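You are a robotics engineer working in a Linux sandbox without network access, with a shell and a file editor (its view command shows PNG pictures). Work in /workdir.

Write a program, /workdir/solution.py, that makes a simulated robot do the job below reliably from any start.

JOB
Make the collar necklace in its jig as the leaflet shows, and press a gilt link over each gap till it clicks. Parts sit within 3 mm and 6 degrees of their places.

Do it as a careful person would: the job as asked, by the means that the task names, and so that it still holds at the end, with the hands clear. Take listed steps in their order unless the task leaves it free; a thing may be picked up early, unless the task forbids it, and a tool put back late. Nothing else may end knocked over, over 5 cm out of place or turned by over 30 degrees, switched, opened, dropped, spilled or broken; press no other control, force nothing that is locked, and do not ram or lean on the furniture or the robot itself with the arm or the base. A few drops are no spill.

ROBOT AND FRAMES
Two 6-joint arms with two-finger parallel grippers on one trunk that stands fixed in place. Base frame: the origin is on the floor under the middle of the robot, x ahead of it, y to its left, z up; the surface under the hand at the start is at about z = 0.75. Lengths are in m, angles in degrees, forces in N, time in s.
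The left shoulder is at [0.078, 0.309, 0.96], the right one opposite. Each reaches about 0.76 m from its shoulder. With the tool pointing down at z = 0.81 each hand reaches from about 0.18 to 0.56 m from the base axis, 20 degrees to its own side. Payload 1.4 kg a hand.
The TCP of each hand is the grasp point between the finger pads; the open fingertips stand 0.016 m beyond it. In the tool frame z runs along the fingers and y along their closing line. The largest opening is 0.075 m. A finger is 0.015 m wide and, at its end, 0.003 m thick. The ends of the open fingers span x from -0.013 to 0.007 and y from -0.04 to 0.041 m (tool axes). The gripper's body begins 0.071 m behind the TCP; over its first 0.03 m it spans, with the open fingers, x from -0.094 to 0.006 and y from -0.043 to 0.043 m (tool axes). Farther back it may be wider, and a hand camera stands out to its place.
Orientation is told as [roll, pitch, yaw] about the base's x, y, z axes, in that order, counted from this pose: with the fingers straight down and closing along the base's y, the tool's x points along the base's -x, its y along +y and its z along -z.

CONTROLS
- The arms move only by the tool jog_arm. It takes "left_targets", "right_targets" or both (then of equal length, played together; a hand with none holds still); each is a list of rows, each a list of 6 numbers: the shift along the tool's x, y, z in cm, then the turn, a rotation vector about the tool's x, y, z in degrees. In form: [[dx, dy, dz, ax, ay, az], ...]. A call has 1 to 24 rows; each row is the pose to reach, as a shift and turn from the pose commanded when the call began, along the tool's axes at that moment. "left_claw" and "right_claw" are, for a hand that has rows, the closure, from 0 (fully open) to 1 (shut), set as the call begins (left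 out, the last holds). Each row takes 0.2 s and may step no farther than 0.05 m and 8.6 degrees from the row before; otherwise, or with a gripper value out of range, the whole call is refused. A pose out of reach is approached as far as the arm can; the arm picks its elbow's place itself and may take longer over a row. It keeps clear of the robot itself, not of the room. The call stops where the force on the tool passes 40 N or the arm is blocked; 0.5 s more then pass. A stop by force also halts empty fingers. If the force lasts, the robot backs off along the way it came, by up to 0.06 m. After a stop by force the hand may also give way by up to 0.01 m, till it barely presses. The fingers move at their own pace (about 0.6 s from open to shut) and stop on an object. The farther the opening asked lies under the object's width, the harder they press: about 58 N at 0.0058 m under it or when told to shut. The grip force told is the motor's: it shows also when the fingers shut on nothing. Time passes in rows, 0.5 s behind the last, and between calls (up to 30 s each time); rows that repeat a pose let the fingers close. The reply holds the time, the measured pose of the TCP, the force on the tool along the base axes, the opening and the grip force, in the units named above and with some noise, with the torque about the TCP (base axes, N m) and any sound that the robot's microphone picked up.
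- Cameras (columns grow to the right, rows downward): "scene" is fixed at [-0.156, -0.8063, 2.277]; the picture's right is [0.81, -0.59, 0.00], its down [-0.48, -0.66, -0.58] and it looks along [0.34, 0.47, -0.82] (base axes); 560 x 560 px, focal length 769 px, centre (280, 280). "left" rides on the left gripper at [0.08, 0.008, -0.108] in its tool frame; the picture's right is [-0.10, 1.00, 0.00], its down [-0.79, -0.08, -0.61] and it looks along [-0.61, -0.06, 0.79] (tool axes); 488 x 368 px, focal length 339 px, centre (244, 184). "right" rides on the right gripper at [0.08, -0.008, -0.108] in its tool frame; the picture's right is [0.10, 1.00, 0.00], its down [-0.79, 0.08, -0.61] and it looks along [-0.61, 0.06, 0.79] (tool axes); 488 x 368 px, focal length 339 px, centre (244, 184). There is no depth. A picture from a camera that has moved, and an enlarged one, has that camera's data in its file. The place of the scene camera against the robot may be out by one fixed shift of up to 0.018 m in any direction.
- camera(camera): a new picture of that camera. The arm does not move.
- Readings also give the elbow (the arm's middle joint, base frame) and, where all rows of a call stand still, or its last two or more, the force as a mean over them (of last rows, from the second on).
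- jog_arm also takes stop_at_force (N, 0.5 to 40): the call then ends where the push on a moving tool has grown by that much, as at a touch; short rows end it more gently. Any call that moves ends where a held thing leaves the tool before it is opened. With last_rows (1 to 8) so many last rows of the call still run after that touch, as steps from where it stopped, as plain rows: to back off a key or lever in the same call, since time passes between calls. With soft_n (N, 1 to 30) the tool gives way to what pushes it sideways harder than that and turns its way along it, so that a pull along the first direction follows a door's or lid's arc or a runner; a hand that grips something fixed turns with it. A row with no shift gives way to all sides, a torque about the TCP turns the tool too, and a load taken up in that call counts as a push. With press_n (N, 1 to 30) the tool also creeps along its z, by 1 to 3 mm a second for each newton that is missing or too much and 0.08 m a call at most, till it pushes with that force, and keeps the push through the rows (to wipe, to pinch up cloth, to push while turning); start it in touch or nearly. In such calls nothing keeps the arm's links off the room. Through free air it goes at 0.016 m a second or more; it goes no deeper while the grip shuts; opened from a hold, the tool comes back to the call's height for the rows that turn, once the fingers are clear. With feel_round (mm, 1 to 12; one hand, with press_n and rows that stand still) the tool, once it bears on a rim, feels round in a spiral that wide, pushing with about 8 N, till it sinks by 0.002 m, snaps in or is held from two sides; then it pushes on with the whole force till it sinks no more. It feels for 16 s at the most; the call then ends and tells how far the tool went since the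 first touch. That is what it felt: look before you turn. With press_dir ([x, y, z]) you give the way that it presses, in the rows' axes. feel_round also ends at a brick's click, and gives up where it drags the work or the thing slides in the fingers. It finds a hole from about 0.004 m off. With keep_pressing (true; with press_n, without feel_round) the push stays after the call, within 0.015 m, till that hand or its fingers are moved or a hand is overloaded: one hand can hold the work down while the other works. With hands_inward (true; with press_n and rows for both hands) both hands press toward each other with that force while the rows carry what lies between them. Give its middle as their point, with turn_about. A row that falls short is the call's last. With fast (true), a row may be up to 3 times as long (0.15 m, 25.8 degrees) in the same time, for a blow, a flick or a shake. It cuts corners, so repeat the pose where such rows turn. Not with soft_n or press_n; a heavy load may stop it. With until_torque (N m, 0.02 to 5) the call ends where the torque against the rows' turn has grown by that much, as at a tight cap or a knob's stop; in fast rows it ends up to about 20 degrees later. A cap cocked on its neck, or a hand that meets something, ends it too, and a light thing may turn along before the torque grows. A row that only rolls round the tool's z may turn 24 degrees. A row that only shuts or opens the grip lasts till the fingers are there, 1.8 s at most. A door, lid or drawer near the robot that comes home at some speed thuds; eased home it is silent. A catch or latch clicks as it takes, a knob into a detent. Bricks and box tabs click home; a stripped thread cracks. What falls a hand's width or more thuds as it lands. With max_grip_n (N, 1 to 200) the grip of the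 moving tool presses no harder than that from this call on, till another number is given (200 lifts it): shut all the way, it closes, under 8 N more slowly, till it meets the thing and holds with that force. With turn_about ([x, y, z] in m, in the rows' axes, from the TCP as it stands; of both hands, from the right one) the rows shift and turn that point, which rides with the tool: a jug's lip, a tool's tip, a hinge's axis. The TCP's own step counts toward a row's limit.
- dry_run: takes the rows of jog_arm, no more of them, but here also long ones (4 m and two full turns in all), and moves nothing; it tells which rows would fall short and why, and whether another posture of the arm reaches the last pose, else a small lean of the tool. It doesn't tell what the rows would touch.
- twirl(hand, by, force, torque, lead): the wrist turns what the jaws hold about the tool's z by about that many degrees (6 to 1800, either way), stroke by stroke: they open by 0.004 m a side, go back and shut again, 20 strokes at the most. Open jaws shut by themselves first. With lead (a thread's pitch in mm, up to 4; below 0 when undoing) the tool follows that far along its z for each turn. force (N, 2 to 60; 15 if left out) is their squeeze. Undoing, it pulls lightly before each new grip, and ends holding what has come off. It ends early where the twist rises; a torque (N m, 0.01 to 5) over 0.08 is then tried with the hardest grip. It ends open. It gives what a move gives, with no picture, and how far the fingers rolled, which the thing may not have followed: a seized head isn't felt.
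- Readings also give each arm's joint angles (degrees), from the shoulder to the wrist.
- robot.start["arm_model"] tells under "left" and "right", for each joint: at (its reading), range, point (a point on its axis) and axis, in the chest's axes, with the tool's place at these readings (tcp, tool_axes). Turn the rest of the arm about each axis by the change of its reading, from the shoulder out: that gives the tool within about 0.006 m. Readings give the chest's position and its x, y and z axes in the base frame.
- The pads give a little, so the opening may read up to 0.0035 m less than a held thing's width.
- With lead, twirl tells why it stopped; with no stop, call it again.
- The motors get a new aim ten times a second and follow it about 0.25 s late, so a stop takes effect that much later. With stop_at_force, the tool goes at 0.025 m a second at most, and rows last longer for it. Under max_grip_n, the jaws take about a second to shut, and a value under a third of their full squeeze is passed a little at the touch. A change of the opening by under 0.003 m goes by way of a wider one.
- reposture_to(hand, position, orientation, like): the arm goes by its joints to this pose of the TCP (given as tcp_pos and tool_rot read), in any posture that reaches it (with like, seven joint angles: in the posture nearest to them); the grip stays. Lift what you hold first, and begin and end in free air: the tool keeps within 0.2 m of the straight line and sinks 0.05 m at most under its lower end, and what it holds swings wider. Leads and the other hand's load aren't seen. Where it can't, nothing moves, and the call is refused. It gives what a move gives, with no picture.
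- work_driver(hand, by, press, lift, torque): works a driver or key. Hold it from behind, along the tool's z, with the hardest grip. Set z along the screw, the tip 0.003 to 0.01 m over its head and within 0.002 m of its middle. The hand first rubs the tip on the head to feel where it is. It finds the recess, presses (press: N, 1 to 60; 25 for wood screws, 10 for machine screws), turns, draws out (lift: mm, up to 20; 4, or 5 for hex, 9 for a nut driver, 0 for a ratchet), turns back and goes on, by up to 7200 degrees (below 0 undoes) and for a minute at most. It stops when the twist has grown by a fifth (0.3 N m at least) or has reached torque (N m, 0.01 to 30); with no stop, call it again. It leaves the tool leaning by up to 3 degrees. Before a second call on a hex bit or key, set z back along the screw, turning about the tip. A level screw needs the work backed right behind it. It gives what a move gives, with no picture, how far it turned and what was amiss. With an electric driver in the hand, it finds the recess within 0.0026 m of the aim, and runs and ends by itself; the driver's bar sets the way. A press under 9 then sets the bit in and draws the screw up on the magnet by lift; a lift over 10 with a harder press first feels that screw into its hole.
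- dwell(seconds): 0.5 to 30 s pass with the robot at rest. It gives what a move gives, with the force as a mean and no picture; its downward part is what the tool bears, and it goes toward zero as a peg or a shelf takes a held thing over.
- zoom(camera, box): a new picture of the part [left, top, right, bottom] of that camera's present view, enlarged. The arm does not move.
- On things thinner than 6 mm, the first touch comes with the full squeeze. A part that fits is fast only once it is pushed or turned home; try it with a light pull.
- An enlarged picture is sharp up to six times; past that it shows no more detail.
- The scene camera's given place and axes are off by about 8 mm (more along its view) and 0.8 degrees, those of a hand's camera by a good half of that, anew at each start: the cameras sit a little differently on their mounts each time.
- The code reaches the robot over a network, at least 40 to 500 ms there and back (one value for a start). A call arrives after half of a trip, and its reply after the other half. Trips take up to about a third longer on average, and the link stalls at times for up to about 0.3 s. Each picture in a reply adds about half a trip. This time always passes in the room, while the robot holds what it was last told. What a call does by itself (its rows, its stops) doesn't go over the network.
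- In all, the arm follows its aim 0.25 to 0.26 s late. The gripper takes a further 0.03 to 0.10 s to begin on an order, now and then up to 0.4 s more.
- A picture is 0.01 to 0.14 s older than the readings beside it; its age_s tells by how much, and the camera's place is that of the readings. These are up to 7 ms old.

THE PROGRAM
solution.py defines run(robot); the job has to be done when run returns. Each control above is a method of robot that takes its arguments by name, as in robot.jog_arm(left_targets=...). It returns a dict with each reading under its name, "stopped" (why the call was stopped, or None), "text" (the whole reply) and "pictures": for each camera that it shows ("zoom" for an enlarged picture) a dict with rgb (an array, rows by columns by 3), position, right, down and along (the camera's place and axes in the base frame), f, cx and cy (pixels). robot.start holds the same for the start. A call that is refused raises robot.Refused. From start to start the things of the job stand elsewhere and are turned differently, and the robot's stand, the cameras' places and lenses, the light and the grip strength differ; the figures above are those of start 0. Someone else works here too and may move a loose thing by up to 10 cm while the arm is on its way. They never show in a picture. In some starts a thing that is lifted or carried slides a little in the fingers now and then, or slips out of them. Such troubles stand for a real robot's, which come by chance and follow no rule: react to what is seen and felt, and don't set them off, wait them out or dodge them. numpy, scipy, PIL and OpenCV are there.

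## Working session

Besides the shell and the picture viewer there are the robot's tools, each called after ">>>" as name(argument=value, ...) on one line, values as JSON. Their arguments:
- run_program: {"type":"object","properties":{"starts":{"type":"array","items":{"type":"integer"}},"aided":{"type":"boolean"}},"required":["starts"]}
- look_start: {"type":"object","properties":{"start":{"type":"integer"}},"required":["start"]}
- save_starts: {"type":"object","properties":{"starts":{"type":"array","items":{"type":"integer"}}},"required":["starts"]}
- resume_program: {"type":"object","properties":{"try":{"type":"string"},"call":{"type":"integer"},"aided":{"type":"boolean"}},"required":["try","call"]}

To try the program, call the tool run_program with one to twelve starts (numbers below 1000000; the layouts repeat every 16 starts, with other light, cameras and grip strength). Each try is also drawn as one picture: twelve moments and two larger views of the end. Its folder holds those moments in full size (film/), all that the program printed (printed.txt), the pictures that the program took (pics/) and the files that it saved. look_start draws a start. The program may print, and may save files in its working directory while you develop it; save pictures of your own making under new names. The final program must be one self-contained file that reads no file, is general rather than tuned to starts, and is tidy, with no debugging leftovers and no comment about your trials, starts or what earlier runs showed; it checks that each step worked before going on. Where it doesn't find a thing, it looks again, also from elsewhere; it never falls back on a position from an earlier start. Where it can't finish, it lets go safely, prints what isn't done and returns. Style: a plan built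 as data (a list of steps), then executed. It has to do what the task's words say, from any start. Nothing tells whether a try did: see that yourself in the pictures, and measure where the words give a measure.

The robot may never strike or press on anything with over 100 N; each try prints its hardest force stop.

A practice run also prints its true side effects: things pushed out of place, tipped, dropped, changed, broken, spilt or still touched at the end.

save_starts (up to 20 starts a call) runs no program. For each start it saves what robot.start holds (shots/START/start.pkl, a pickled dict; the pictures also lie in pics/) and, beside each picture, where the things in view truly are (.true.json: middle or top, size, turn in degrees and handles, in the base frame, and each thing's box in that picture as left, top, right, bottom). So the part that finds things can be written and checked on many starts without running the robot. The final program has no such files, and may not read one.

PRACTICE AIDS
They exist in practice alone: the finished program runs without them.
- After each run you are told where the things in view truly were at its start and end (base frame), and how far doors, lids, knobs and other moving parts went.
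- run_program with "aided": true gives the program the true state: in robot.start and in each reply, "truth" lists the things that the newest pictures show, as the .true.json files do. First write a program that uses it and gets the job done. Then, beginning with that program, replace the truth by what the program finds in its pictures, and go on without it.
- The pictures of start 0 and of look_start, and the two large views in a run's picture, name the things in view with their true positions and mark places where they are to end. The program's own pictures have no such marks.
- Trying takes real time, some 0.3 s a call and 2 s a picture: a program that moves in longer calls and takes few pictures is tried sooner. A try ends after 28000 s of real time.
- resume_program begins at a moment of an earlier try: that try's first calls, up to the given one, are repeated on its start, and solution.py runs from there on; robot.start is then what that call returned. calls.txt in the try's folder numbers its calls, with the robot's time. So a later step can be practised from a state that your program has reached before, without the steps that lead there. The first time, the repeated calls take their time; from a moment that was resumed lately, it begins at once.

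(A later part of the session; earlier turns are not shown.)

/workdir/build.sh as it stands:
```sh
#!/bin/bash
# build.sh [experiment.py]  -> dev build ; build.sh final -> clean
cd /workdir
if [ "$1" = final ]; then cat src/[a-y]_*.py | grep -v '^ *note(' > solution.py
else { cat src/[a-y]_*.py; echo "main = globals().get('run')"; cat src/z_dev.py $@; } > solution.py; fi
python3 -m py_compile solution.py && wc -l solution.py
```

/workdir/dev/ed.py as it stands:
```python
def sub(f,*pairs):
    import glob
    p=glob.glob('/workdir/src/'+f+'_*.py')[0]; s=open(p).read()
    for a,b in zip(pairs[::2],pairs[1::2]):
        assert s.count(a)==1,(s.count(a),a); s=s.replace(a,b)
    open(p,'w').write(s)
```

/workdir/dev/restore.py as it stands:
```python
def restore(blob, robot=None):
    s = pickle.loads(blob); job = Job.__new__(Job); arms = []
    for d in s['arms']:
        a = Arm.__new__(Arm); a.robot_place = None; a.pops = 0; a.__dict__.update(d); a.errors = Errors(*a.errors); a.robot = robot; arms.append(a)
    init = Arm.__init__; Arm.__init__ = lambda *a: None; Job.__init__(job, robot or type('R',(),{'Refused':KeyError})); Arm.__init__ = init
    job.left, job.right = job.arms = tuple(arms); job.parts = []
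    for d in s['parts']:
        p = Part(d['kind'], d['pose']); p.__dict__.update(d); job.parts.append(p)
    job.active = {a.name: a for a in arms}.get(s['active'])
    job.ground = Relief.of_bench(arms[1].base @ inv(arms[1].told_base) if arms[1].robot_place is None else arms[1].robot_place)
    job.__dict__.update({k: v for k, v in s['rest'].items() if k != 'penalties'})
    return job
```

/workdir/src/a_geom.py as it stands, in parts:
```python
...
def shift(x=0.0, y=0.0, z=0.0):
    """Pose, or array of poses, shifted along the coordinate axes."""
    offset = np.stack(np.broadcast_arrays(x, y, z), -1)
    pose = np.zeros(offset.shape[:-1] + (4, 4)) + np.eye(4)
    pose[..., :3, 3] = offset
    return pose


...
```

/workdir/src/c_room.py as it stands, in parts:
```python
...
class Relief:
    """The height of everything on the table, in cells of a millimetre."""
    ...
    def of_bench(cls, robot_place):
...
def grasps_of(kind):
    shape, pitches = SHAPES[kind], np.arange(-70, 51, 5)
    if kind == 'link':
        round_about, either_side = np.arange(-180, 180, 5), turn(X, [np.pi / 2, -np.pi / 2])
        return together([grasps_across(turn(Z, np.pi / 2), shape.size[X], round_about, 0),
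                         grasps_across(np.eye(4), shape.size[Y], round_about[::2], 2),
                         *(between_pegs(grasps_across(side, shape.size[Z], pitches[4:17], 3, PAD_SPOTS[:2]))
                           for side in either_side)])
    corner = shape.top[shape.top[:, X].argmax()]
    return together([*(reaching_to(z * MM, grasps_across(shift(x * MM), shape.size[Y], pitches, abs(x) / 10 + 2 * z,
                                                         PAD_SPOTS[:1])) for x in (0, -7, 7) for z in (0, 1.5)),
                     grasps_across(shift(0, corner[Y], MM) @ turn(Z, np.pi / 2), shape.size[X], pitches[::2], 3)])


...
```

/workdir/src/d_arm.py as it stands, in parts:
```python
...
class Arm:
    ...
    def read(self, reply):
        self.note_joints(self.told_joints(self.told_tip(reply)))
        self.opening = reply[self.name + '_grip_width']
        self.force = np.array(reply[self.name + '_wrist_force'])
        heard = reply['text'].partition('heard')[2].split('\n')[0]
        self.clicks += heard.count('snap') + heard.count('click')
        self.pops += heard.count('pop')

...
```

```bash
cd /workdir; cat src/g_job.py src/z_dev.py
```

```text
# ------------------------------------------------------------------------------------ doing the work

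GRIP_FORCE = 25
TRIES = 8


class Job(Bench):
    """The actions of the plan."""

    def __init__(self, robot):
        super().__init__(robot)
        self.troubles = (Setback, robot.Refused, ValueError, cv2.error)
        self.held = None  # the part in the active hand, with its pose in the tip's frame
        self.last_move = None
        self.penalties = {kind: np.zeros((2, len(grasps.tip))) for kind, grasps in GRASPS.items()}

    def loose(self, kind):
        """The known parts of a kind that are not yet seated, the last seen first."""
        return [part for part in reversed(self.parts) if part.kind == kind and part.bearing is None]

    def seated(self, bearing):
        return next((part for part in self.parts if part.bearing == bearing), None)

    @property
    def clicks(self):
        return sum(arm.clicks for arm in self.arms)

    @property
    def fast_links(self):
        return self.clicks - sum(arm.pops for arm in self.arms)

    # -- taking and putting down

    def choose(self, kind, bearing):
        """The next move toward a seat; a part that lies loose on the jig is dealt with first."""
        goal = seat_of(kind, bearing) @ toe_in(kind)

        def plan(planner, part):
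            return planner(self.arms, part, goal, self.relief(part), self.penalties[kind])

        for part in sorted(self.loose(kind), key=lambda p: (norm(p.place[:2]) > JIG_RADIUS, plan(direct_move, p)[0].cost)):
            move = plan(next_move, part)
            if np.isfinite(move.cost):
                note('MOVE', kind, bearing, describe(move))
                return move
        for part in self.loose(kind):
            self.forget(part)
        raise Setback('no such part was found within reach')

    def pick(self, move):
        """Looks at the part once more from just above it, takes it and checks how it sits in the fingers."""
        arm, part = move.arm, move.part
        grasp, width, _ = (column[move.grasp] for column in GRASPS[part.kind])
        closing = (part.pose @ grasp)[:3, Y]
        up = unit(np.eye(3)[Z] - closing * closing[Z])
        self.take_turn(arm)
        arm.travel(arm.joints_for(shift(*up * HOVER) @ part.pose @ grasp), self.airspace(), width + move.spare)
        shot = arm.shoot(part.place, 0.12)
        self.forget(part)
        self.discount_known([shot])
        fit = fit_part(part.kind, part.pose, spread((3, 3, 1), (0.3, 0.3, 3)), [shot], hidden=self.relief().hides)
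        note('hover', mm(motion_between(part.pose, fit.pose)), versus(part.kind, fit))
        tip, self.last_move = fit.pose @ grasp, move
        if fit.share < 0.55:
            raise Setback('the part is no longer where it was')
        arm.settle(shift(*up * 0.012) @ tip, move.spare / MM / 6, 3, tries=4)
        arm.settle(tip, 1.3, 0.8)
        note('at grasp', mm(motion_between(tip, arm.tip)))
        if norm(motion_between(tip, arm.tip)[:3]) > 3 * MM:
            raise Setback('something keeps the fingers from the part')
        arm.set_jaws(0.0, max_grip_n=GRIP_FORCE)
        note('gripped', round(arm.opening / MM, 1), mm(motion_between(tip, arm.tip)))
        if abs(arm.opening - width) > 4.5 * MM:
            arm.set_jaws(width + move.spare)
            raise Setback('the fingers did not close on the part as meant')
        self.held, part.pose = Part(part.kind, inv(arm.tip) @ fit.pose), fit.pose
        self.held.pose[Y, 3] = inv(grasp)[Y, 3]
        arm.slide(shift(*up * HOVER) @ tip, 8 * MM)
        self.check_hold(0.1)

    def check_hold(self, width):
        """Measures how the held part sits in the fingers; gives the picture, with the part blanked."""
        arm, kind, before = self.active, self.held.kind, self.held.pose
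        if arm.opening < 4 * MM:
            raise Setback('the part has slipped out of the fingers')
        shot = arm.shoot((arm.tip @ before)[:3, 3], width)
        views = [shot.seen_from(shot.tip)]
        fit = fit_part(kind, before, spread((1, 0.5, 1), (1, 2, 1)), views, (2.5, 2, 1.3, 1))
        for enough, turns in ((0.85, [0, -15, 15]), (0.5, [-35, 35])):
            if fit.share < enough:  # it may have slid, or turned between the pads
                slid = max((fit_part(kind, guess, spread((3, 0.5, 3), (1, 5, 1)), views, (7, 5, 3, 2, 1.3, 1))
                            for guess in turn(Y, np.array(turns) * DEG) @ before),
                           key=lambda f: f.matched * (1 - 0.3 * norm(motion_between(before, f.pose)[3:])))
                fit = slid if slid.matched > fit.matched and slid.share > fit.share + 0.13 else fit
        note('hold', mm(motion_between(before, fit.pose)), versus(kind, fit._replace(pose=shot.tip @ fit.pose)))
        if fit.share < 0.3:
            raise Setback('the part is not seen in the fingers')
        self.held.pose = fit.pose
        shot.blank(*Part(kind, shot.tip @ fit.pose).solids)
        return shot

    def tip_for(self, goal):
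        """The hand's pose that puts the held part at a goal, if the way it now sits in the fingers allows one."""
        arm, relief, tip = self.active, self.relief(), goal @ inv(self.held.pose)
        if arm.ease(tip) < 0 or min(hand_gap(relief, tip, arm.opening, 0), arm.body_gap(relief, tip)) < -2.5 * MM:
            raise Setback('the part has slid too far in the fingers')
        return tip

    def carry_over(self, tip):
        arm = self.active
        arm.travel(arm.joints_for(shift(z=HOVER) @ tip), self.airspace(), load=np.vstack(self.held.solids))

    def let_go(self):
        """Eases off, opens as wide as there is room for and lifts the hand."""
        arm, relief = self.active, self.relief()
        arm.ease_off()
        roomy = hand_gap(relief, shift(z=MM) @ arm.tip, arm.opening + SPARES[0], 1) > 0
        arm.set_jaws(arm.opening + (SPARES[0] if roomy else RELEASE_SPARE))
        self.held = None
        self.hints.append(arm.tip[:2, 3])
        arm.rise(HOVER)

    def put_aside(self, goal):
        """Puts the held part down with the hand turned as planned, and sees how it has come to lie."""
        arm, meant = self.active, Part(self.held.kind, goal)
        planned = goal @ GRASPS[meant.kind].tip[self.last_move.grasp]
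        self.carry_over(planned)
        with contextlib.suppress(Setback):
            self.check_hold(0.1)
        actual = Part(meant.kind, planned @ self.held.pose)
        tip = shift(*(meant.place - actual.place)[:2], meant.bottom - actual.bottom) @ planned
        arm.settle(shift(z=7 * MM) @ tip, 0.8, 1.5)
        arm.slide(shift(z=-MM) @ tip, 2 * MM)
        self.let_go()
        self.examine(meant.kind, meant.place)

    def fetch(self, kind, bearing):
        """Brings a part over its seat, taking it anew on the way if the hand cannot seat it otherwise."""
        for _ in range(8):
            if self.missing() and self.hints:
                self.search([self.hints[-1] + offset for offset in circle(0.05, 3)])
            if not self.loose(kind):
                self.survey()
            self.hints = []
            move = self.choose(kind, bearing)
            self.pick(move)
            if move.final:
                self.carry_over(self.tip_for(move.goal))
                return move.goal
            self.put_aside(move.goal)
        raise Setback('the part could not be turned the right way')

    # -- seating

    def jig_in(self, shot):
        """The shift and turn by which a shot shows the jig, with its plaques, away from where it is thought to be."""
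        relief, plaques = self.relief(), [part for part in self.parts if part.bearing in POCKETS]

        def find_edges(shot, pose, reach):
            def hidden(test):
                return lambda points, eye: test(carried(JIG @ inv(pose), points), eye)

            found = [rim_edges(shot, pose, reach, hidden(relief.hides))]
            for part in plaques:
                local = inv(JIG) @ part.pose
                edges = outline_edges(shot, pose @ local, reach, part.kind, SHAPES[part.kind],
                                      hidden(relief.hides_in_pocket))
                found.append(edges._replace(points=carried(local, edges.points)))
            return Edges(*(np.concatenate(column) for column in zip(*found)))

        fit = refine(JIG, spread((2, 2, 1), (0.2, 0.2, 0.5)), [shot], find_edges, (5, 3, 2, 1.2, 1))
        note('jig', mm(motion_between(JIG, fit.pose)), round(fit.matched), fit.in_sight)
        return fit.pose @ inv(JIG)

    def jig_views(self, point, width=0.22):
        return [shot.seen_from(self.jig_in(shot)) for shot in self.close_ups(point, width)]

    def line_up(self, goal, way_in):
        """Brings the held part to the start of its way in, by a picture of it and the jig; gives the hand's last pose."""
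        arm = self.active
        arm.slide(shift(*way_in[:2], HOVER) @ goal @ inv(self.held.pose))
        tip = self.jig_in(self.check_hold(0.18)) @ self.tip_for(goal)
        arm.settle(shift(*way_in) @ tip, 0.8, 1.2)
        note('over', mm(motion_between(shift(*way_in) @ tip, arm.tip)))
        return tip

    def sits(self, kind, bearing, shots):
        """Whether shots show a part in its seat, and the fit that says so."""
        seat, corners = seat_of(kind, bearing), SHAPES[kind].solids[0]
        fit = fit_part(kind, seat, spread(3, 5), shots, hidden=self.relief(self.seated(bearing)).hides_in_pocket)
        note('SEAT', mm(motion_between(np.eye(4), inv(seat) @ fit.pose)), versus(kind, fit))
        out_by = norm(carried(fit.pose, corners) - carried(seat, corners), axis=1).max()
        return fit.share > 0.5 and out_by < (3.5 if kind == 'link' else 2.2) * MM, fit

    def confirm_seat(self, kind, bearing):
        """Looks from two sides at the part that was let go at a seat, and notes where it is."""
        seat = seat_of(kind, bearing)
        sits, fit = self.sits(kind, bearing, self.jig_views(seat[:3, 3]))
        if sits:
            self.parts.append(Part(kind, seat, bearing))
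            return
        if fit.share > 0.7:
            self.parts.append(Part(kind, fit.pose))
        else:
            self.examine(kind, seat[:3, 3])
        raise Setback('the part does not sit in its place')

    def lay(self, kind, bearing):
        """Sets a plaque's inner edge down inside its pocket, slides it home and lets the outer edge fall."""
        goal, seat = self.fetch(kind, bearing), seat_of(kind, bearing)
        arm, sideways, outward = self.active, seat[:3, X], seat[:3, Y]
        tip = self.line_up(goal, 4 * MM * outward + [0, 0, 5 * MM])
        arm.slide(shift(*4 * MM * outward[:2], -2.5 * MM) @ tip, 2 * MM)
        note('down', mm(motion_between(shift(*4 * MM * outward) @ tip, arm.tip)))
        shove = np.outer([0, 0, 0.2, 0.2, -0.2, -0.2, 0, 0], sideways) - np.outer([0, 0.3, 0.7, 1, 1, 1, 1, 1], outward)
        for newtons in (1.9, 3.2):
            if (tip - arm.tip)[:3, 3] @ outward < MM:
                arm.push(tip, newtons * (shove - [0, 0, 0.6]))
        self.let_go()
        self.confirm_seat(kind, bearing)

    def inspect(self):
        """Looks over all the plaques, and lays anew any that has left its pocket."""
        shots = self.jig_views(JIG[:3, 3], 0.3)
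        for bearing, kind in POCKETS.items():
            if self.seated(bearing) and not self.sits(kind, bearing, shots)[0]:
                self.forget(self.seated(bearing))
                self.confirm_seat(kind, bearing)
            if not self.seated(bearing):
                self.lay(kind, bearing)

    def feel_holes(self, tip):
        """Lowers the held link, circling lightly if its pegs stand on the plaques; tells whether they went in."""
        arm, rows = self.active, np.arange(24)
        arm.slide(shift(z=3 * MM) @ tip, 1.5 * MM)
        note('down', mm(motion_between(tip, arm.tip)))
        if arm.tip[Z, 3] - tip[Z, 3] > 4 * MM:
            sway = np.interp(rows, (0, 12, 22), (0.1, 0.7, 0))
            arm.push(shift(z=6 * MM) @ tip, np.c_[sway * np.cos(rows), sway * np.sin(rows), -0.7 - 0.04 * rows])
        return arm.tip[Z, 3] - tip[Z, 3] < 4 * MM

    def press_home(self, clicks):
        """Presses down, harder each time, until more than so many clicks have been heard."""
        arm, start = self.active, self.active.tip
        for depth in (0.02, 0.035):
            if self.clicks == clicks:
                arm.slide(shift(z=-depth) @ start, 4 * MM)
                note('pressed', mm(motion_between(start, arm.tip)), arm.force)

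    def tamp(self, bearing):
        """Presses with the shut fingers on a link that sits in its holes."""
        seat = seat_of('link', bearing)
        costs = np.array([access_costs(arm, TAMPS, seat[None], self.relief(), 0)[0] for arm in self.arms])
        if not np.isfinite(costs.min()):
            raise Setback('neither hand can press on the link')
        which, way = np.unravel_index(costs.argmin(), costs.shape)
        arm, tip = self.arms[which], seat @ TAMPS.tip[way]
        note('tamp', bearing, arm.name, costs.min())
        self.take_turn(arm)
        arm.travel(arm.joints_for(shift(z=0.02) @ tip), self.airspace(), 0.0)
        arm.settle(self.jig_in(arm.shoot(seat[:3, 3], 0.18)) @ tip, 0.9, 1.5)
        self.press_home(self.clicks)
        arm.ease_off()
        arm.rise(HOVER)

    def join(self, kind, bearing):
        """Puts a link's pegs into the holes beside a gap and presses it till it clicks."""
        if self.seated(bearing):
            return
        goal, clicks, fast = self.fetch(kind, bearing), self.clicks, self.fast_links
        ahead = unit(self.active.tip[:2, X])  # the way in which the camera judges worst
        for offset in np.array([0, -1.5, 1.5]) * MM:
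            tip = self.line_up(shift(*offset * ahead) @ goal, (0, 0, PEG_LENGTH + 2 * MM))
            if self.feel_holes(tip) or self.clicks > clicks:
                break
        else:
            raise Setback('the pegs do not find the holes')
        self.press_home(clicks)
        self.let_go()
        if self.fast_links > fast:
            self.parts.append(Part(kind, seat_of(kind, bearing), bearing))
            return
        self.confirm_seat(kind, bearing)
        for _ in range(2):
            if self.fast_links <= fast:
                self.tamp(bearing)
        if self.clicks == clicks:
            self.forget(self.seated(bearing))
            self.examine(kind, goal[:3, 3])
            raise Setback('the link does not click')

    def secure(self):
        """Presses the links again, one after the other, as long as one has been heard to come out."""
        gaps = [step.bearing for step in PLAN if step.action == 'join']
        for gap in gaps:
            if self.fast_links < len(gaps):
                self.tamp(gap)
        if self.fast_links < len(gaps):
            raise Setback('a link has come out and does not click again')

    def withdraw(self):
        self.take_turn(None)

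    # -- setbacks

    def recover(self):
        """Empties the hand after a setback; a part that is still held goes back to where it came from."""
        arm, move = self.active, self.last_move
        if self.held:
            arm.ease_off()
            if arm.opening > 4 * MM:
                self.put_aside(move.part.pose)
            else:
                self.held = None
                self.hints.append(arm.tip[:2, 3])
        if move:
            tips = GRASPS[move.part.kind].tip
            alike = norm((tips - tips[move.grasp])[:, :3, :3], axis=(1, 2)) < 0.15
            self.penalties[move.part.kind][self.arms.index(move.arm), alike] += 1
        self.last_move = None

    def carry_out(self, step):
        """Tries a step until it has worked; tells whether it has."""
        for _ in range(TRIES):
            try:
                self.recover()
                getattr(self, step.action)(*(value for value in step[1:] if value is not None))
                self.last_move = None
                return True
            except self.troubles as trouble:
                note('SETBACK', *step, trouble, '' if isinstance(trouble, Setback) else traceback.format_exc())
                print(f'{in_words(step)}: {trouble}')
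        return False


def in_words(step):
    return ' '.join(str(value) for value in step if value is not None)


def run(robot):
    job = Job(robot)
    for index, step in enumerate(PLAN):
        note(job, step)
        if not job.carry_out(step):
            print('Not done:', '; '.join(in_words(undone) for undone in PLAN[index:-1]))
            job.carry_out(PLAN[-1])
            return
    print('Done: nine plaques lie in their pockets and nine links have clicked.')
# ===== DEV LOGGING
import pickle, time, traceback
np.set_printoptions(linewidth=200, suppress=True, precision=1)
LOG = dict(calls=[], shots=[], notes=[], fits=[], states=[])
def mm(v): return np.r_[v[:3] / MM, v[3:] / DEG]
import re
JS={0:(.461,0),1:(.461,-.05),2:(.361,-.1),3:(.511,0),4:(.461,-.1),5:(.511,0),6:(.411,0),7:(.511,-.05),8:(.461,.05),9:(.361,-.05),10:(.411,0),11:(.511,.05),12:(.461,.05),13:(.461,0),14:(.511,-.05)}
G = {}
def jigpos():
    b = G['job']; J = np.r_[-(b.left.errors.base[:2] + b.right.errors.base[:2]) / 2, 0]
    return ((J - [.011, 0, 0]) / .05).round() * .05 + [.011, 0, 0]
def versus(kind, fit):
    T = fit.pose; P = (T @ shift(z=-.004 * (kind == 'link')))[:3, 3]
    s = f"share {fit.share:.2f}/{fit.in_sight} at {(T[:3, 3] / MM).round(1)} tilt {np.arccos(T[2, 2].clip(-1, 1)) / DEG:.0f}"
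    tr = [t for t in G['spy'].truth or [] if ('link' if kind == 'link' else 'plaque') in t['name']]
    if tr:
        t = min(tr, key=lambda t: norm(t['centre'] - jigpos() - P)); m = 180 if kind == 'link' else 360
        s += f" err {((P + jigpos() - t['centre']) / MM).round(1)} yaw {(np.arctan2(T[1, 0], T[0, 0]) / DEG - t['yaw'] + 20 * T[2, 2] * (kind == 'link') + m / 2) % m - m / 2:.1f} truetilt {t['tilt']}"
    return s
def describe(m):
    g = GRASPS[m.part.kind]; a, b = m.part.pose @ g.tip[m.grasp], m.goal @ g.tip[m.grasp]
    return f"from {(m.part.place / MM).round()} up {m.part.pose[2, 2]:.2f} cost {m.cost:.1f} {m.arm.name} g{m.grasp} w{g.width[m.grasp] / MM:.0f}+{m.spare / MM:.0f} p{np.arcsin(a[2, 0]) / DEG:.0f}>{np.arcsin(b[2, 0]) / DEG:.0f} " + ('final' if m.final else f"via {(m.goal[:3, 3] / MM).round()} up {m.goal[2, 2]:.2f}")
def snapshot(job):
    return dict(arms=[{k: (tuple(v) if k == 'errors' else v) for k, v in vars(a).items() if k != 'robot'} for a in job.arms],
                parts=[dict(vars(p)) for p in job.parts], active=job.active and job.active.name,
                rest={k: v for k, v in vars(job).items() if k not in ('arms', 'left', 'right', 'parts', 'active', 'ground', 'held', 'robot', 'troubles', 'last_move')})
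def note(*a):
    if isinstance(a[0], Job):
        G['job'] = a[0]; LOG['states'].append((len(LOG['calls']), tuple(a[1]), pickle.dumps(snapshot(a[0]))))
        a = ('STEP', *a[1], 'cpu', round(time.process_time()))
    if isinstance(a[0], dict):
        odd = [l for l in a[0]['text'].split('\n') if not re.match('clock|left_|right_|chest|truth|\\w+ joints allow|stopped|stops so far', l)]
        if not odd and not a[0]['stopped']: return
        a = ('REPLY', a[0]['stopped'], odd, a[1].force)
    LOG['notes'].append(f"[{len(LOG['calls'])}/{len(LOG['shots'])}] " + ' '.join(str(x) for x in a))
class Spy:
    def __init__(s, robot):
        s.robot = robot; s.start = robot.start; s.Refused = robot.Refused; LOG['start'] = robot.start; s.truth = robot.start.get('truth'); G['spy'] = s
    def __getattr__(s, name):
        def call(**k):
            r = getattr(s.robot, name)(**k)
            if r.get('truth'): s.truth = r['truth']
            LOG['calls'].append((name, k, {a: b for a, b in r.items() if a != 'pictures'})); s.last = r
            return r
        return call
_shot_init = Shot.__init__
def _init(s, picture, tip, mount, opening, balance):
    _shot_init(s, picture, tip, mount, opening, balance); s.index = len(LOG['shots'])
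    p = dict(picture); p['rgb'] = cv2.imencode('.png', picture['rgb'])[1]
    LOG['shots'].append((p, tip, mount, opening, balance, len(LOG['calls'])))
Shot.__init__ = _init
_refine = refine
def refine(guess, doubt, shots, find_edges, reaches_mm):
    f = _refine(guess, doubt, shots, find_edges, reaches_mm)
    import sys
    fr = sys._getframe(1); kind = fr.f_locals.get('kind') if fr.f_code.co_name == 'fit_part' else None
    who = (fr.f_back if kind else fr).f_code.co_name
    LOG['fits'].append(dict(who=who, kind=kind, shots=[s.index for s in shots], cams=[s.pose for s in shots], guess=guess, pose=f.pose, matched=f.matched, n=f.in_sight))
    return f
def dump():
    pickle.dump(LOG, open('log.pkl', 'wb')); open('notes.txt', 'w').write(re.sub(' +', ' ', '\n'.join(LOG['notes'])) + '\n')
def run(robot):
    try: main(Spy(robot))
    except Exception: note(traceback.format_exc()); print(traceback.format_exc()[-400:])
    finally: dump()
```

```bash
cd /workdir; sed -n 55,90p src/b_vision.py; ls dev; cat dev/lib.py dev/ed.py dev/n.sh dev/t13.py
```

```text
    pixels = np.float32(pixels)
    return cv2.remap(image, pixels[..., 0], pixels[..., 1], cv2.INTER_LINEAR)


def warmth(rgb):
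    """High on the jig's pale wood and low on its rims, with or without a sheen."""
    return (rgb[..., 1] - 0.88 * rgb[..., 2]).clip(0) + 8


def likeness(kind, rgb):
    """How much colours look like those of a kind of thing, from 0 to 1."""
    hue, saturation, value = np.moveaxis(cv2.cvtColor(rgb, cv2.COLOR_RGB2HSV), -1, 0)
    saturation = saturation * value / (value + 8)
    if kind == 'white':
        return ramp(rgb.min(-1), 95, 150) * ramp(saturation, 0.26, 0.14)
    if kind == 'finger':
        return ramp(value, 170, 110) * ramp(rgb[..., 0] - rgb[..., 2], 45, 20)
    if kind == 'link':
        saturation = (rgb[..., 1] - rgb[..., 2]) / (rgb[..., 1] + 8)
    middle, width, pale, full = {
        'red': (5, 14, 0.3, 0.5), 'green': (135, 28, 0.2, 0.4), 'blue': (238, 16, 0.25, 0.45),
        'yellow': (57, 12, 0.28, 0.48), 'link': (50, 17, 0.28, 0.46), 'wood': (35, 20, 0.1, 0.2)}[kind]
    return ramp(abs((hue - middle + 180) % 360 - 180), width + 7, width) * ramp(saturation, pale, full)


def patch_likeness(kind, rgb):
    """As likeness(), but gilt has to be redder than yellow paint."""
    redness = (rgb[..., 0] - rgb[..., 1]) / (np.ptp(rgb, axis=-1) + 1)
    return likeness(kind, rgb) * (ramp(redness, 0.03, 0.2).clip(0.35) if kind == 'link' else 1)


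def surface_likeness(kind, rgb):
    """As likeness(), but gilt may gleam, white may lie in shadow and paint may be paled by a sheen."""
    if kind == 'link':
        gleam = ramp(rgb[..., 1], 150, 190) * ramp(rgb @ [-2, 3, -1], 12, 30) * ramp(rgb @ [1, -1, 0], -15, -3)
        return np.maximum(patch_likeness(kind, rgb), 0.5 * gleam)
D.pkl
H.pkl
Olink.pkl
Oplaque.pkl
V.pkl
X.pkl
base.py
c1.py
c2.py
c3.py
c4.py
cal.pkl
chk.py
cr.py
e1.py
e2.py
e3.py
e4.py
e5.py
e6.py
e7.py
ed.py
f1.py
g1.py
g2.py
g3.py
kin.py
kin0.py
lib.py
n.sh
obs.pkl
plot.py
restore.py
sh.py
t1.py
t10.py
t11.py
t12.py
t13.py
t14.py
t15.py
t16.py
t17.py
t18.py
t19.py
t2.py
t20.py
t21.py
t22.py
t23.py
t24.py
t25.py
t26.py
t27.py
t28.py
t29.py
t3.py
t30.py
t31.py
t32.py
t33.py
t34.py
t35.py
t36.py
t37.py
t38.py
t39.py
t4.py
t40.py
t41.py
t42.py
t43.py
t5.py
t6.py
t7.py
t8.py
t9.py
view.py
vis0.py
x1.py
x2.py
import glob,pickle,sys,time
exec(''.join(open(f).read() for f in sorted(glob.glob('/workdir/src/[a-y]_*.py'))))
from view import load,pics,mont
np.set_printoptions(linewidth=200,suppress=True,precision=2)
def toolpose(e,h):
    T=shift(*e[h+'_tcp_pos']); T[:3,:3]=Rotation.from_euler('xyz',e[h+'_tool_rot'],degrees=True).as_matrix()@np.diag([-1,1,-1]); return T@TIP_FROM_TCP
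def campose(p):
    T=shift(*p['position']); T[:3,:3]=Rotation.from_matrix(np.array([p['right'],p['down'],p['along']]).T).as_matrix(); return T
def dots(im,u,col,k=1):
    for p in u: cv2.circle(im,(int(round((p[0]+.5)*k*4-2)),int(round((p[1]+.5)*k*4-2))),3,col,-1,cv2.LINE_AA,2)
def img(shot): return np.ascontiguousarray(shot.rgb.clip(0,255).astype(np.uint8))
def mm(v): return np.r_[v[:3]/MM,v[3:]/DEG]
def getshot(L,i):
    p,tip,mount,op,bal,n=L['shots'][i]; p=dict(p); p['rgb']=cv2.imdecode(p['rgb'],1); s=Shot(p,tip,mount,op,bal); s.index=i; s.ncall=n; return s
def overlay(s,kind,pose,im=None,col=(0,255,255)):
    im=img(s) if im is None else im
    dots(im,s.project(outline_probes(s,SHAPES[kind],pose)[0]) if kind else s.project(carried(pose,RIMS.mean(1))),col); return im
def crop(im,c,r):
    c=np.clip(c,0,[im.shape[1],im.shape[0]]).astype(int); return cv2.copyMakeBorder(im,r,r,r,r,0)[c[1]:c[1]+2*r,c[0]:c[0]+2*r]
def note(*a): pass
def versus(*a): return ''
JS={0:(.461,0),1:(.461,-.05),2:(.361,-.1),3:(.511,0),4:(.461,-.1),5:(.511,0),6:(.411,0),7:(.511,-.05),8:(.461,.05),9:(.361,-.05),10:(.411,0),11:(.511,.05),12:(.461,.05),13:(.461,0),14:(.511,-.05)}
def scatter(panels,cols=3,w=360,h=260):
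    ims=[];lab=[]
    C=[(220,0,0),(0,150,0),(0,0,230),(200,130,0),(150,0,180),(0,160,170),(90,90,90),(255,100,160)]
    for title,sets in panels:
        A=np.vstack(sets); lo,hi=np.percentile(A,.2,0),np.percentile(A,99.8,0); im=np.full((h,w,3),255,np.uint8)
        f=lambda p:((p-lo)/(hi-lo+1e-9)*[w-20,-(h-20)]+[10,h-10])
        o=f(np.zeros(2)).astype(int); cv2.line(im,(0,o[1]),(w,o[1]),(170,170,170)); cv2.line(im,(o[0],0),(o[0],h),(170,170,170))
        for s,c in zip(sets,C*9):
            for p in f(s).astype(int): cv2.circle(im,tuple(map(int,p)),1,c,-1)
        cv2.rectangle(im,(0,0),(w-1,h-1),(0,0,0)); cv2.putText(im,f'{title} x {lo[0]:.2f}..{hi[0]:.2f} y {lo[1]:.2f}..{hi[1]:.2f}',(5,h-4),0,.42,(0,0,0),1,cv2.LINE_AA); ims.append(im); lab.append('')
    mont(ims,'a',cols,lab,1)
exec(open('/workdir/dev/restore.py').read())
def sub(f,*pairs):
    import glob
    p=glob.glob('/workdir/src/'+f+'_*.py')[0]; s=open(p).read()
    for a,b in zip(pairs[::2],pairs[1::2]):
        assert s.count(a)==1,(s.count(a),a); s=s.replace(a,b)
    open(p,'w').write(s)
#!/bin/bash
# n.sh 017_3 from to [regex]
awk -F'[[/]' -v a=$2 -v b=$3 '$2>=a && $2<=b' /workdir/runs/${1/_/_start}/notes.txt | grep -E "${4:-.}" | cut -c1-${W:-170}
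from lib import *
import json
JS[15]=(.461,0)
class R: pass
def bench(s):
    r=R(); r.start=pickle.load(open(f'/workdir/shots/{s}/start.pkl','rb')); b=Bench(r); J=np.r_[JS[s],0]
    for a in b.arms: a.errors=a.errors._replace(base=np.r_[-J,0,0,0])
    b.ground=Relief.of_bench(shift(*-J)); T={}
    for f in glob.glob(f'/workdir/shots/{s}/pics/*.true.json'):
        for t in json.load(open(f))['things']: T[(t['name'],tuple(t['centre']))]=t
    for t in T.values():
        P=shift(*(t['centre']-J))
        if 'plaque' in t['name']: b.parts.append(Part('white' if 'centre' in t['name'] else 'red',P@turn(Y,-t['tilt']*DEG*(P[0,3]<-.16))@turn(X,-t['tilt']*DEG*(P[1,3]>.35))@turn(Z,t['yaw']*DEG)))
        if 'link' in t['name']:
            roll=round(t['tilt']/90)*90; b.parts.append(Part('link',P@turn(Z,(t['yaw']-20*np.cos(roll*DEG))*DEG)@turn(X,roll*DEG)@shift(z=.0045*(roll!=90))))
    return b
def desc(m):
    tip=m.part.pose@GRASPS[m.part.kind].tip[m.grasp]; t2=m.goal@GRASPS[m.part.kind].tip[m.grasp]
    return f"{m.cost:.1f}{m.arm.name[0]}w{GRASPS[m.part.kind].width[m.grasp]/MM:.0f}p{np.arcsin(tip[2,0])/DEG:.0f}"+('' if m.final else f">{np.arcsin(t2[2,0])/DEG:.0f}@{m.goal[0,3]/MM:.0f},{m.goal[1,3]/MM:.0f}")
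if __name__=='__main__':
  for s in eval(sys.argv[1]):
    b=bench(s); print('LAYOUT',s,JS[s])
    for p in list(b.parts):
        if p.kind=='link': continue
        t0=time.time(); print(p.kind,(p.pose[:2,3]/MM).round(),[desc(next_move(b.arms,p,seat_of(p.kind,k),b.relief(p),0)) for k in ((180,) if p.kind=='white' else (140,-140,20,-60))],round(time.time()-t0,1))
    b.parts=[p for p in b.parts if p.kind=='link']+[Part(k,seat_of(k,a)) for a,k in POCKETS.items()]
    for p in b.parts[:-9]:
        t0=time.time(); print(p.kind,(p.pose[:2,3]/MM).round(),round(p.pose[2,2]),[desc(next_move(b.arms,p,seat_of(p.kind,k),b.relief(p),0)) for k in (160,40,-80)],round(time.time()-t0,1))
```

```bash
cd /workdir/dev; python3 - <<'E'
from ed import sub
sub('c',"pitches[4:17]","pitches[4:14]")
s=open('t13.py').read()
s=s.replace("b.ground=Relief.of_bench(shift(*-J)); T={}","b.ground=Relief.of_bench(shift(*-J)); T={}\n    for a in b.arms: a.robot_place=shift(*-J)")
open('t13.py','w').write(s)
E
time python3 t13.py "[0]"
```

```text
LAYOUT 0 (0.461, 0)
white [-126. -347.] ['0.0rw57p-5'] 0.1
red [-64. 357.] ['0.0lw34p-5', '0.3lw34p-15', '1.5lw34p-25', '6.3lw34p-30>-30@0,0'] 4.4
red [105. 230.] ['0.9lw34p-5', '1.3lw34p-15', '2.5lw34p-25', '7.5lw34p-20>-20@0,0'] 4.5
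red [-165.  336.] ['0.0lw34p-5', '6.3lw34p-20>-20@-135,110', '1.7lw34p-20', '6.6lw34p-20>-20@0,0'] 8.2
red [ 10. 211.] ['0.0lw34p-5', '0.3lw34p-15', '1.5lw34p-25', '5.3rw34p-45'] 0.3
red [-50. 190.] ['0.0lw34p-5', '0.3lw34p-15', '4.1lw34p-20', '6.3lw34p-45>-45@0,0'] 5.1
red [ 37. 335.] ['0.0lw34p-5', '6.3lw34p-35>-35@-135,110', '1.5lw34p-25', '6.6lw34p-45>-45@0,0'] 9.1
red [-134.  197.] ['0.0lw34p-5', '1.1lw34p-10', '1.5lw34p-25', '2.4rw34p-25'] 0.2
red [129. 367.] ['9.1lw59p-40>-40@-135,110', '9.3lw59p-40>-40@-100,285', '10.6lw59p-40>-40@0,0', '10.3lw59p-30>-30@-135,110'] 17.5
link [ 110. -235.] 1 ['1.2rw29p-20', '1.8rw29p-35', '1.2rw29p-20'] 0.2
link [ 166. -252.] 1 ['1.2rw29p-30', '0.9rw29p-35', '0.9rw29p-35'] 0.2
link [ 165. -283.] -1 ['25.4rw29p-25>-25@-135,-310', '25.9rw29p-25>-25@-135,-310', '25.4rw29p-25>-25@-135,-310'] 18.7
link [   0. -227.] 1 ['0.3rw29p-20', '0.9rw29p-35', '0.3rw29p-20'] 0.2
link [-156. -165.] 1 ['0.3rw29p-20', '0.9rw29p-35', '0.3rw29p-20'] 0.2
link [  19. -299.] 1 ['0.5rw29p-15', '1.3rw29p-35', '0.5rw29p-15'] 0.2
link [-126. -233.] 1 ['0.3rw29p-20', '0.9rw29p-35', '0.3rw29p-20'] 0.2
real	1m10.519s
user	1m3.781s
sys	0m2.578s
```

```bash
cd /workdir; ./build.sh; cd dev; (nice python3 t13.py "range(1,16)" > t13.out 2>&1 &)
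```

```text
1778 solution.py
```

>>> run_program(starts=[3,5,8,9], aided=true)

```text
start 3: the program ran to its end; ended at 1731 s after 895 calls; force stops 0; side effects: none; picture: runs/018_start3/film.png
truly, at the start (base frame, m): centre plaque middle [0.466, -0.39, 0.76], turned 156.0 degrees; painted plaque middle [0.383, 0.381, 0.761], turned -73.0 degrees; painted plaque middle [0.612, 0.203, 0.763], turned -90.0 degrees; painted plaque middle [0.405, 0.282, 0.763], turned 42.0 degrees; painted plaque middle [0.331, 0.214, 0.762], turned -87.0 degrees; painted plaque middle [0.417, 0.192, 0.763], turned 21.0 degrees; painted plaque middle [0.535, 0.21, 0.763], turned 152.0 degrees; painted plaque middle [0.476, 0.3, 0.763], turned -104.0 degrees; painted plaque middle [0.588, 0.292, 0.763], turned 94.0 degrees; gilt link middle [0.601, -0.18, 0.768], turned -70.0 degrees; gilt link middle [0.693, -0.214, 0.758], turned 50.0 degrees; gilt link middle [0.692, -0.338, 0.758], turned -160.0 degrees; gilt link middle [0.491, -0.246, 0.768], turned 54.0 degrees; gilt link middle [0.519, -0.18, 0.766], turned 58.0 degrees; gilt link middle [0.431, -0.163, 0.766], turned -13.0 degrees; gilt link middle [0.391, -0.317, 0.766], turned 34.0 degrees
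truly, at the end (base frame, m): centre plaque middle [0.42, 0.0, 0.775], turned 89.0 degrees; painted plaque middle [0.451, 0.051, 0.775], turned 50.0 degrees; painted plaque middle [0.497, -0.077, 0.775], turned 170.0 degrees; painted plaque middle [0.551, 0.068, 0.775], turned -30.0 degrees; painted plaque middle [0.585, -0.027, 0.775], turned -110.0 degrees; painted plaque middle [0.586, 0.027, 0.775], turned -71.0 degrees; painted plaque middle [0.55, -0.068, 0.775], turned -151.0 degrees; painted plaque middle [0.498, 0.078, 0.775], turned 10.0 degrees; painted plaque middle [0.45, -0.05, 0.775], turned 130.0 degrees; gilt link middle [0.525, 0.075, 0.783], turned 9.0 degrees; gilt link middle [0.473, -0.065, 0.783], turned 170.0 degrees; gilt link middle [0.569, -0.049, 0.783], turned -110.0 degrees; gilt link middle [0.569, 0.048, 0.783], turned 149.0 degrees; gilt link middle [0.44, -0.025, 0.783], turned -50.0 degrees; gilt link middle [0.474, 0.066, 0.783], turned 49.0 degrees; gilt link middle [0.587, -0.001, 0.783], turned 109.0 degrees
lay blue -60: the part does not sit in its place
join link -40: the pegs do not find the holes
Done: nine plaques lie in their pockets and nine links have clicked.

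start 5: the program ran to its end; ended at 9695 s after 5533 calls; force stops 0; side effects: none; picture: runs/018_start5/film.png
truly, at the start (base frame, m): centre plaque middle [0.37, -0.277, 0.763], turned -36.0 degrees; painted plaque middle [0.535, 0.335, 0.763], turned 63.0 degrees; painted plaque middle [0.601, 0.16, 0.763], turned 179.0 degrees; painted plaque middle [0.356, 0.319, 0.763], turned 11.0 degrees; painted plaque middle [0.433, 0.372, 0.763], turned 85.0 degrees; painted plaque middle [0.463, 0.223, 0.763], turned -109.0 degrees; painted plaque middle [0.561, 0.251, 0.763], turned 180.0 degrees; painted plaque middle [0.355, 0.241, 0.763], turned 52.0 degrees; painted plaque middle [0.624, 0.34, 0.763], turned 93.0 degrees; gilt link middle [0.597, -0.358, 0.766], turned 77.0 degrees; gilt link middle [0.671, -0.216, 0.764], turned 109.0 degrees; gilt link middle [0.674, -0.299, 0.758], turned 117.0 degrees; gilt link middle [0.35, -0.088, 0.766], turned 79.0 degrees; gilt link middle [0.487, -0.179, 0.768], turned -39.0 degrees; gilt link middle [0.537, -0.345, 0.764], turned -140.0 degrees; gilt link middle [0.425, -0.351, 0.766], turned -180.0 degrees
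truly, at the end (base frame, m): centre plaque middle [0.421, 0.001, 0.775], turned 90.0 degrees; painted plaque middle [0.451, 0.051, 0.775], turned 50.0 degrees; painted plaque middle [0.496, -0.077, 0.775], turned 171.0 degrees; painted plaque middle [0.551, 0.069, 0.775], turned -30.0 degrees; painted plaque middle [0.585, 0.027, 0.775], turned -70.0 degrees; painted plaque middle [0.585, -0.026, 0.775], turned -111.0 degrees; painted plaque middle [0.55, -0.068, 0.775], turned -150.0 degrees; painted plaque middle [0.498, 0.079, 0.775], turned 10.0 degrees; painted plaque middle [0.45, -0.05, 0.775], turned 130.0 degrees; gilt link middle [0.525, 0.076, 0.783], turned -169.0 degrees; gilt link middle [0.671, -0.216, 0.764], turned 109.0 degrees; gilt link middle [0.523, -0.074, 0.783], turned -150.0 degrees; gilt link middle [0.44, 0.027, 0.783], turned 90.0 degrees; gilt link middle [0.569, -0.048, 0.783], turned 69.0 degrees; gilt link middle [0.472, -0.065, 0.783], turned 171.0 degrees; gilt link middle [0.569, 0.049, 0.783], turned 151.0 degrees
join link -80: the part could not be turned the right way
join link -80: the part could not be turned the right way
join link -80: the part has slid too far in the fingers
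join link -80: the part could not be turned the right way
join link -80: the part could not be turned the right way
join link -120: the part could not be turned the right way
join link -120: the part could not be turned the right way
join link -120: the part could not be turned the right way
join link -120: something keeps the fingers from the part
join link -120: something keeps the fingers from the part
join link -160: no such part was found within reach
join link -160: no such part was found within reach
join link -160: no such part was found within reach
join link -160: no such part was found within reach
join link -160: no such part was found within reach
join link -160: no such part was found within reach
join link -160: no such part was found within reach
join link -160: no such part was found within reach
Not done: join link -160; secure

start 8: the program ran to its end; ended at 5731 s after 2640 calls; force stops 0; side effects: none; picture: runs/018_start8/film.png
truly, at the start (base frame, m): centre plaque middle [0.297, -0.185, 0.763], turned 16.0 degrees; painted plaque middle [0.432, 0.409, 0.763], turned -180.0 degrees; painted plaque middle [0.55, 0.312, 0.763], turned -1.0 degrees; painted plaque middle [0.288, 0.361, 0.763], turned -9.0 degrees; painted plaque middle [0.509, 0.246, 0.763], turned -57.0 degrees; painted plaque middle [0.313, 0.276, 0.763], turned -132.0 degrees; painted plaque middle [0.43, 0.315, 0.763], turned -103.0 degrees; painted plaque middle [0.51, 0.43, 0.762], turned -61.0 degrees; painted plaque middle [0.576, 0.385, 0.763], turned -84.0 degrees; gilt link middle [0.563, -0.314, 0.766], turned 12.0 degrees; gilt link middle [0.626, -0.16, 0.758], turned -177.0 degrees; gilt link middle [0.34, -0.258, 0.766], turned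 29.0 degrees; gilt link middle [0.502, -0.357, 0.758], turned -115.0 degrees; gilt link middle [0.377, -0.197, 0.766], turned -137.0 degrees; gilt link middle [0.331, -0.339, 0.758], turned -175.0 degrees; gilt link middle [0.294, -0.11, 0.766], turned 134.0 degrees
truly, at the end (base frame, m): centre plaque middle [0.372, 0.051, 0.775], turned 90.0 degrees; painted plaque middle [0.402, 0.101, 0.775], turned 50.0 degrees; painted plaque middle [0.448, 0.128, 0.775], turned 9.0 degrees; painted plaque middle [0.502, 0.119, 0.775], turned -30.0 degrees; painted plaque middle [0.536, 0.078, 0.775], turned -70.0 degrees; painted plaque middle [0.536, 0.024, 0.775], turned -110.0 degrees; painted plaque middle [0.501, -0.017, 0.775], turned -150.0 degrees; painted plaque middle [0.449, -0.027, 0.775], turned 169.0 degrees; painted plaque middle [0.402, 0.0, 0.775], turned 130.0 degrees; gilt link middle [0.52, 0.002, 0.783], turned 70.0 degrees; gilt link middle [0.538, 0.051, 0.783], turned 110.0 degrees; gilt link middle [0.606, -0.28, 0.764], turned -144.0 degrees; gilt link middle [0.391, 0.077, 0.783], turned -89.0 degrees; gilt link middle [0.475, -0.024, 0.783], turned -150.0 degrees; gilt link middle [0.521, 0.1, 0.783], turned -31.0 degrees; gilt link middle [0.424, -0.015, 0.783], turned -11.0 degrees
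join link 40: the pegs do not find the holes
join link 0: the part has slid too far in the fingers
join link -80: the pegs do not find the holes
join link -160: no such part was found within reach
join link -160: no such part was found within reach
join link -160: no such part was found within reach
join link -160: no such part was found within reach
join link -160: no such part was found within reach
join link -160: no such part was found within reach
join link -160: no such part was found within reach
join link -160: no such part was found within reach
Not done: join link -160; secure

start 9: the program ran to its end; ended at 672 s after 287 calls; force stops 0; side effects: none; picture: runs/018_start9/film.png
truly, at the start (base frame, m): centre plaque middle [0.21, -0.346, 0.763], turned -91.0 degrees; painted plaque middle [0.28, 0.331, 0.761], turned -90.0 degrees; painted plaque middle [0.447, 0.14, 0.763], turned 90.0 degrees; painted plaque middle [0.384, 0.167, 0.763], turned -60.0 degrees; painted plaque middle [0.48, 0.334, 0.76], turned 171.0 degrees; gilt link middle [0.41, -0.238, 0.766], turned 101.0 degrees; gilt link middle [0.464, -0.411, 0.766], turned -177.0 degrees; gilt link middle [0.518, -0.384, 0.758], turned -129.0 degrees; gilt link middle [0.313, -0.437, 0.758], turned 81.0 degrees; gilt link middle [0.275, -0.218, 0.766], turned -80.0 degrees; gilt link middle [0.283, -0.386, 0.766], turned -71.0 degrees; gilt link middle [0.212, -0.184, 0.766], turned -90.0 degrees; gilt link middle [0.38, -0.433, 0.756], turned 15.0 degrees; gilt link middle [0.358, -0.265, 0.766], turned -172.0 degrees; necklace jig middle [0.361, -0.05, 0.765], turned -90.0 degrees; black project board middle [0.341, -0.05, 0.758], turned -90.0 degrees
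truly, at the end (base frame, m): centre plaque middle [0.21, -0.346, 0.763], turned -91.0 degrees; painted plaque middle [0.28, 0.331, 0.761], turned -90.0 degrees; painted plaque middle [0.447, 0.14, 0.763], turned 90.0 degrees; painted plaque middle [0.384, 0.167, 0.763], turned -60.0 degrees; painted plaque middle [0.48, 0.334, 0.76], turned 171.0 degrees; gilt link middle [0.41, -0.238, 0.766], turned 101.0 degrees; gilt link middle [0.464, -0.411, 0.766], turned -177.0 degrees; gilt link middle [0.518, -0.384, 0.758], turned -129.0 degrees; gilt link middle [0.313, -0.437, 0.758], turned 81.0 degrees; gilt link middle [0.275, -0.218, 0.766], turned -80.0 degrees; gilt link middle [0.283, -0.386, 0.766], turned -71.0 degrees; gilt link middle [0.212, -0.184, 0.766], turned -90.0 degrees; gilt link middle [0.38, -0.433, 0.756], turned 15.0 degrees; gilt link middle [0.358, -0.265, 0.766], turned -172.0 degrees; painted t-shirt middle [0.303, 0.489, 0.782], its own corners (two of the hem, then the upper outer ends) [[0.224, 0.485, 0.751], [0.296, 0.493, 0.751], [0.352, 0.391, 0.751], [0.248, 0.566, 0.751]], the middle of its top edge [0.387, 0.467, 0.755], 20% lying open; polishing cloth middle [0.321, -0.705, 0.768], its own corners [[0.253, -0.63, 0.755], [0.234, -0.713, 0.756], [0.402, -0.727, 0.751], [0.362, -0.607, 0.751]], 24% lying open
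lay white 180: the right arm was stopped on its way
lay white 180: the right arm was stopped on its way
lay white 180: it found no way there; nothing moved
lay white 180: the right arm was stopped on its way
lay white 180: the right arm was stopped on its way
lay white 180: it found no way there; nothing moved
lay white 180: the right arm was stopped on its way
lay white 180: the right arm was stopped on its way
Not done: lay white 180; lay red 140; lay red -140; lay green 100; lay green -100; lay blue 60; lay blue -60; lay yellow 20; lay yellow -20; inspect; survey; join link 160; join link 120; join link 80; join link 40; join link 0; join link -40; join link -80; join link -120; join link -160; secure
```

```bash
cd /workdir/dev; W=330 ./n.sh 018_9 150 300 | grep -v -E 'examine|spots' | head -30
```

```text
[269/116] STEP lay white 180 cpu 42
[269/116] MOVE white 180 from [-150. -296. 765.] up 1.00 cost 3.5 right g17 w57+8 p15>15 final
[271/116] REPLY None ["right hand out of reach, approached as far as the arm can: row 2 (row 2: the arm would meet the robot's body; short by 0.024 m and 6.0 degrees)"] [ 0.4 -1. 2.8]
[272/116] SETBACK lay white 180 the right arm was stopped on its way 
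[272/116] MOVE white 180 from [-150. -296. 765.] up 1.00 cost 3.5 right g17 w57+8 p15>15 final
[273/116] REPLY None ["right hand out of reach, approached as far as the arm can: row 17 (row 17: the arm would meet the robot's body; short by 0.024 m and 5.0 degrees)"] [ 0.5 -0.9 1.3]
[274/116] SETBACK lay white 180 the right arm was stopped on its way 
[274/116] MOVE white 180 from [-150. -296. 765.] up 1.00 cost 3.5 right g17 w57+8 p15>15 final
[275/116] REPLY None ["right hand out of reach, approached as far as the arm can: row 17 (row 17: the arm would meet the robot's body; short by 0.022 m and 5.0 degrees)"] [-2.2 2.5 0.5]
[275/116] SETBACK lay white 180 it found no way there; nothing moved Traceback (most recent call last):
 getattr(self, step.action)(*(value for value in step[1:] if value is not None))
[275/116] MOVE white 180 from [-150. -296. 765.] up 1.00 cost 3.5 right g17 w57+8 p15>15 final
[276/116] REPLY None ["right hand out of reach, approached as far as the arm can: row 16 (row 16: the arm would meet the robot's body; short by 0.021 m and 4.0 degrees)"] [-3.2 1.6 0.1]
[277/116] SETBACK lay white 180 the right arm was stopped on its way 
[277/116] MOVE white 180 from [-150. -296. 765.] up 1.00 cost 3.5 right g17 w57+8 p15>15 final
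[278/116] REPLY None ["right hand out of reach, approached as far as the arm can: row 16 (row 16: the arm would meet the robot's body; short by 0.023 m and 5.0 degrees)"] [ 0.1 -0.1 -0.1]
[279/116] SETBACK lay white 180 the right arm was stopped on its way 
[279/116] MOVE white 180 from [-150. -296. 765.] up 1.00 cost 3.5 right g17 w57+8 p15>15 final
[280/116] REPLY None ["right hand out of reach, approached as far as the arm can: row 17 (row 17: the arm would meet the robot's body; short by 0.022 m and 5.0 degrees)"] [-0.7 1.1 1.1]
[280/116] SETBACK lay white 180 it found no way there; nothing moved Traceback (most recent call last):
 getattr(self, step.action)(*(value for value in step[1:] if value is not None))
[280/116] MOVE white 180 from [-150. -296. 765.] up 1.00 cost 3.5 right g17 w57+8 p15>15 final
[281/116] REPLY None ["right hand out of reach, approached as far as the arm can: row 16 (row 16: the arm would meet the robot's body; short by 0.023 m and 5.0 degrees)"] [-1. -0.5 -0.2]
[282/116] SETBACK lay white 180 the right arm was stopped on its way 
[282/116] MOVE white 180 from [-150. -296. 765.] up 1.00 cost 3.5 right g17 w57+8 p15>15 final
[283/116] REPLY None ["right hand out of reach, approached as far as the arm can: row 16 (row 16: the arm would meet the robot's body; short by 0.022 m and 5.0 degrees)"] [-0.3 -1.2 1. ]
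[284/116] SETBACK lay white 180 the right arm was stopped on its way 
```

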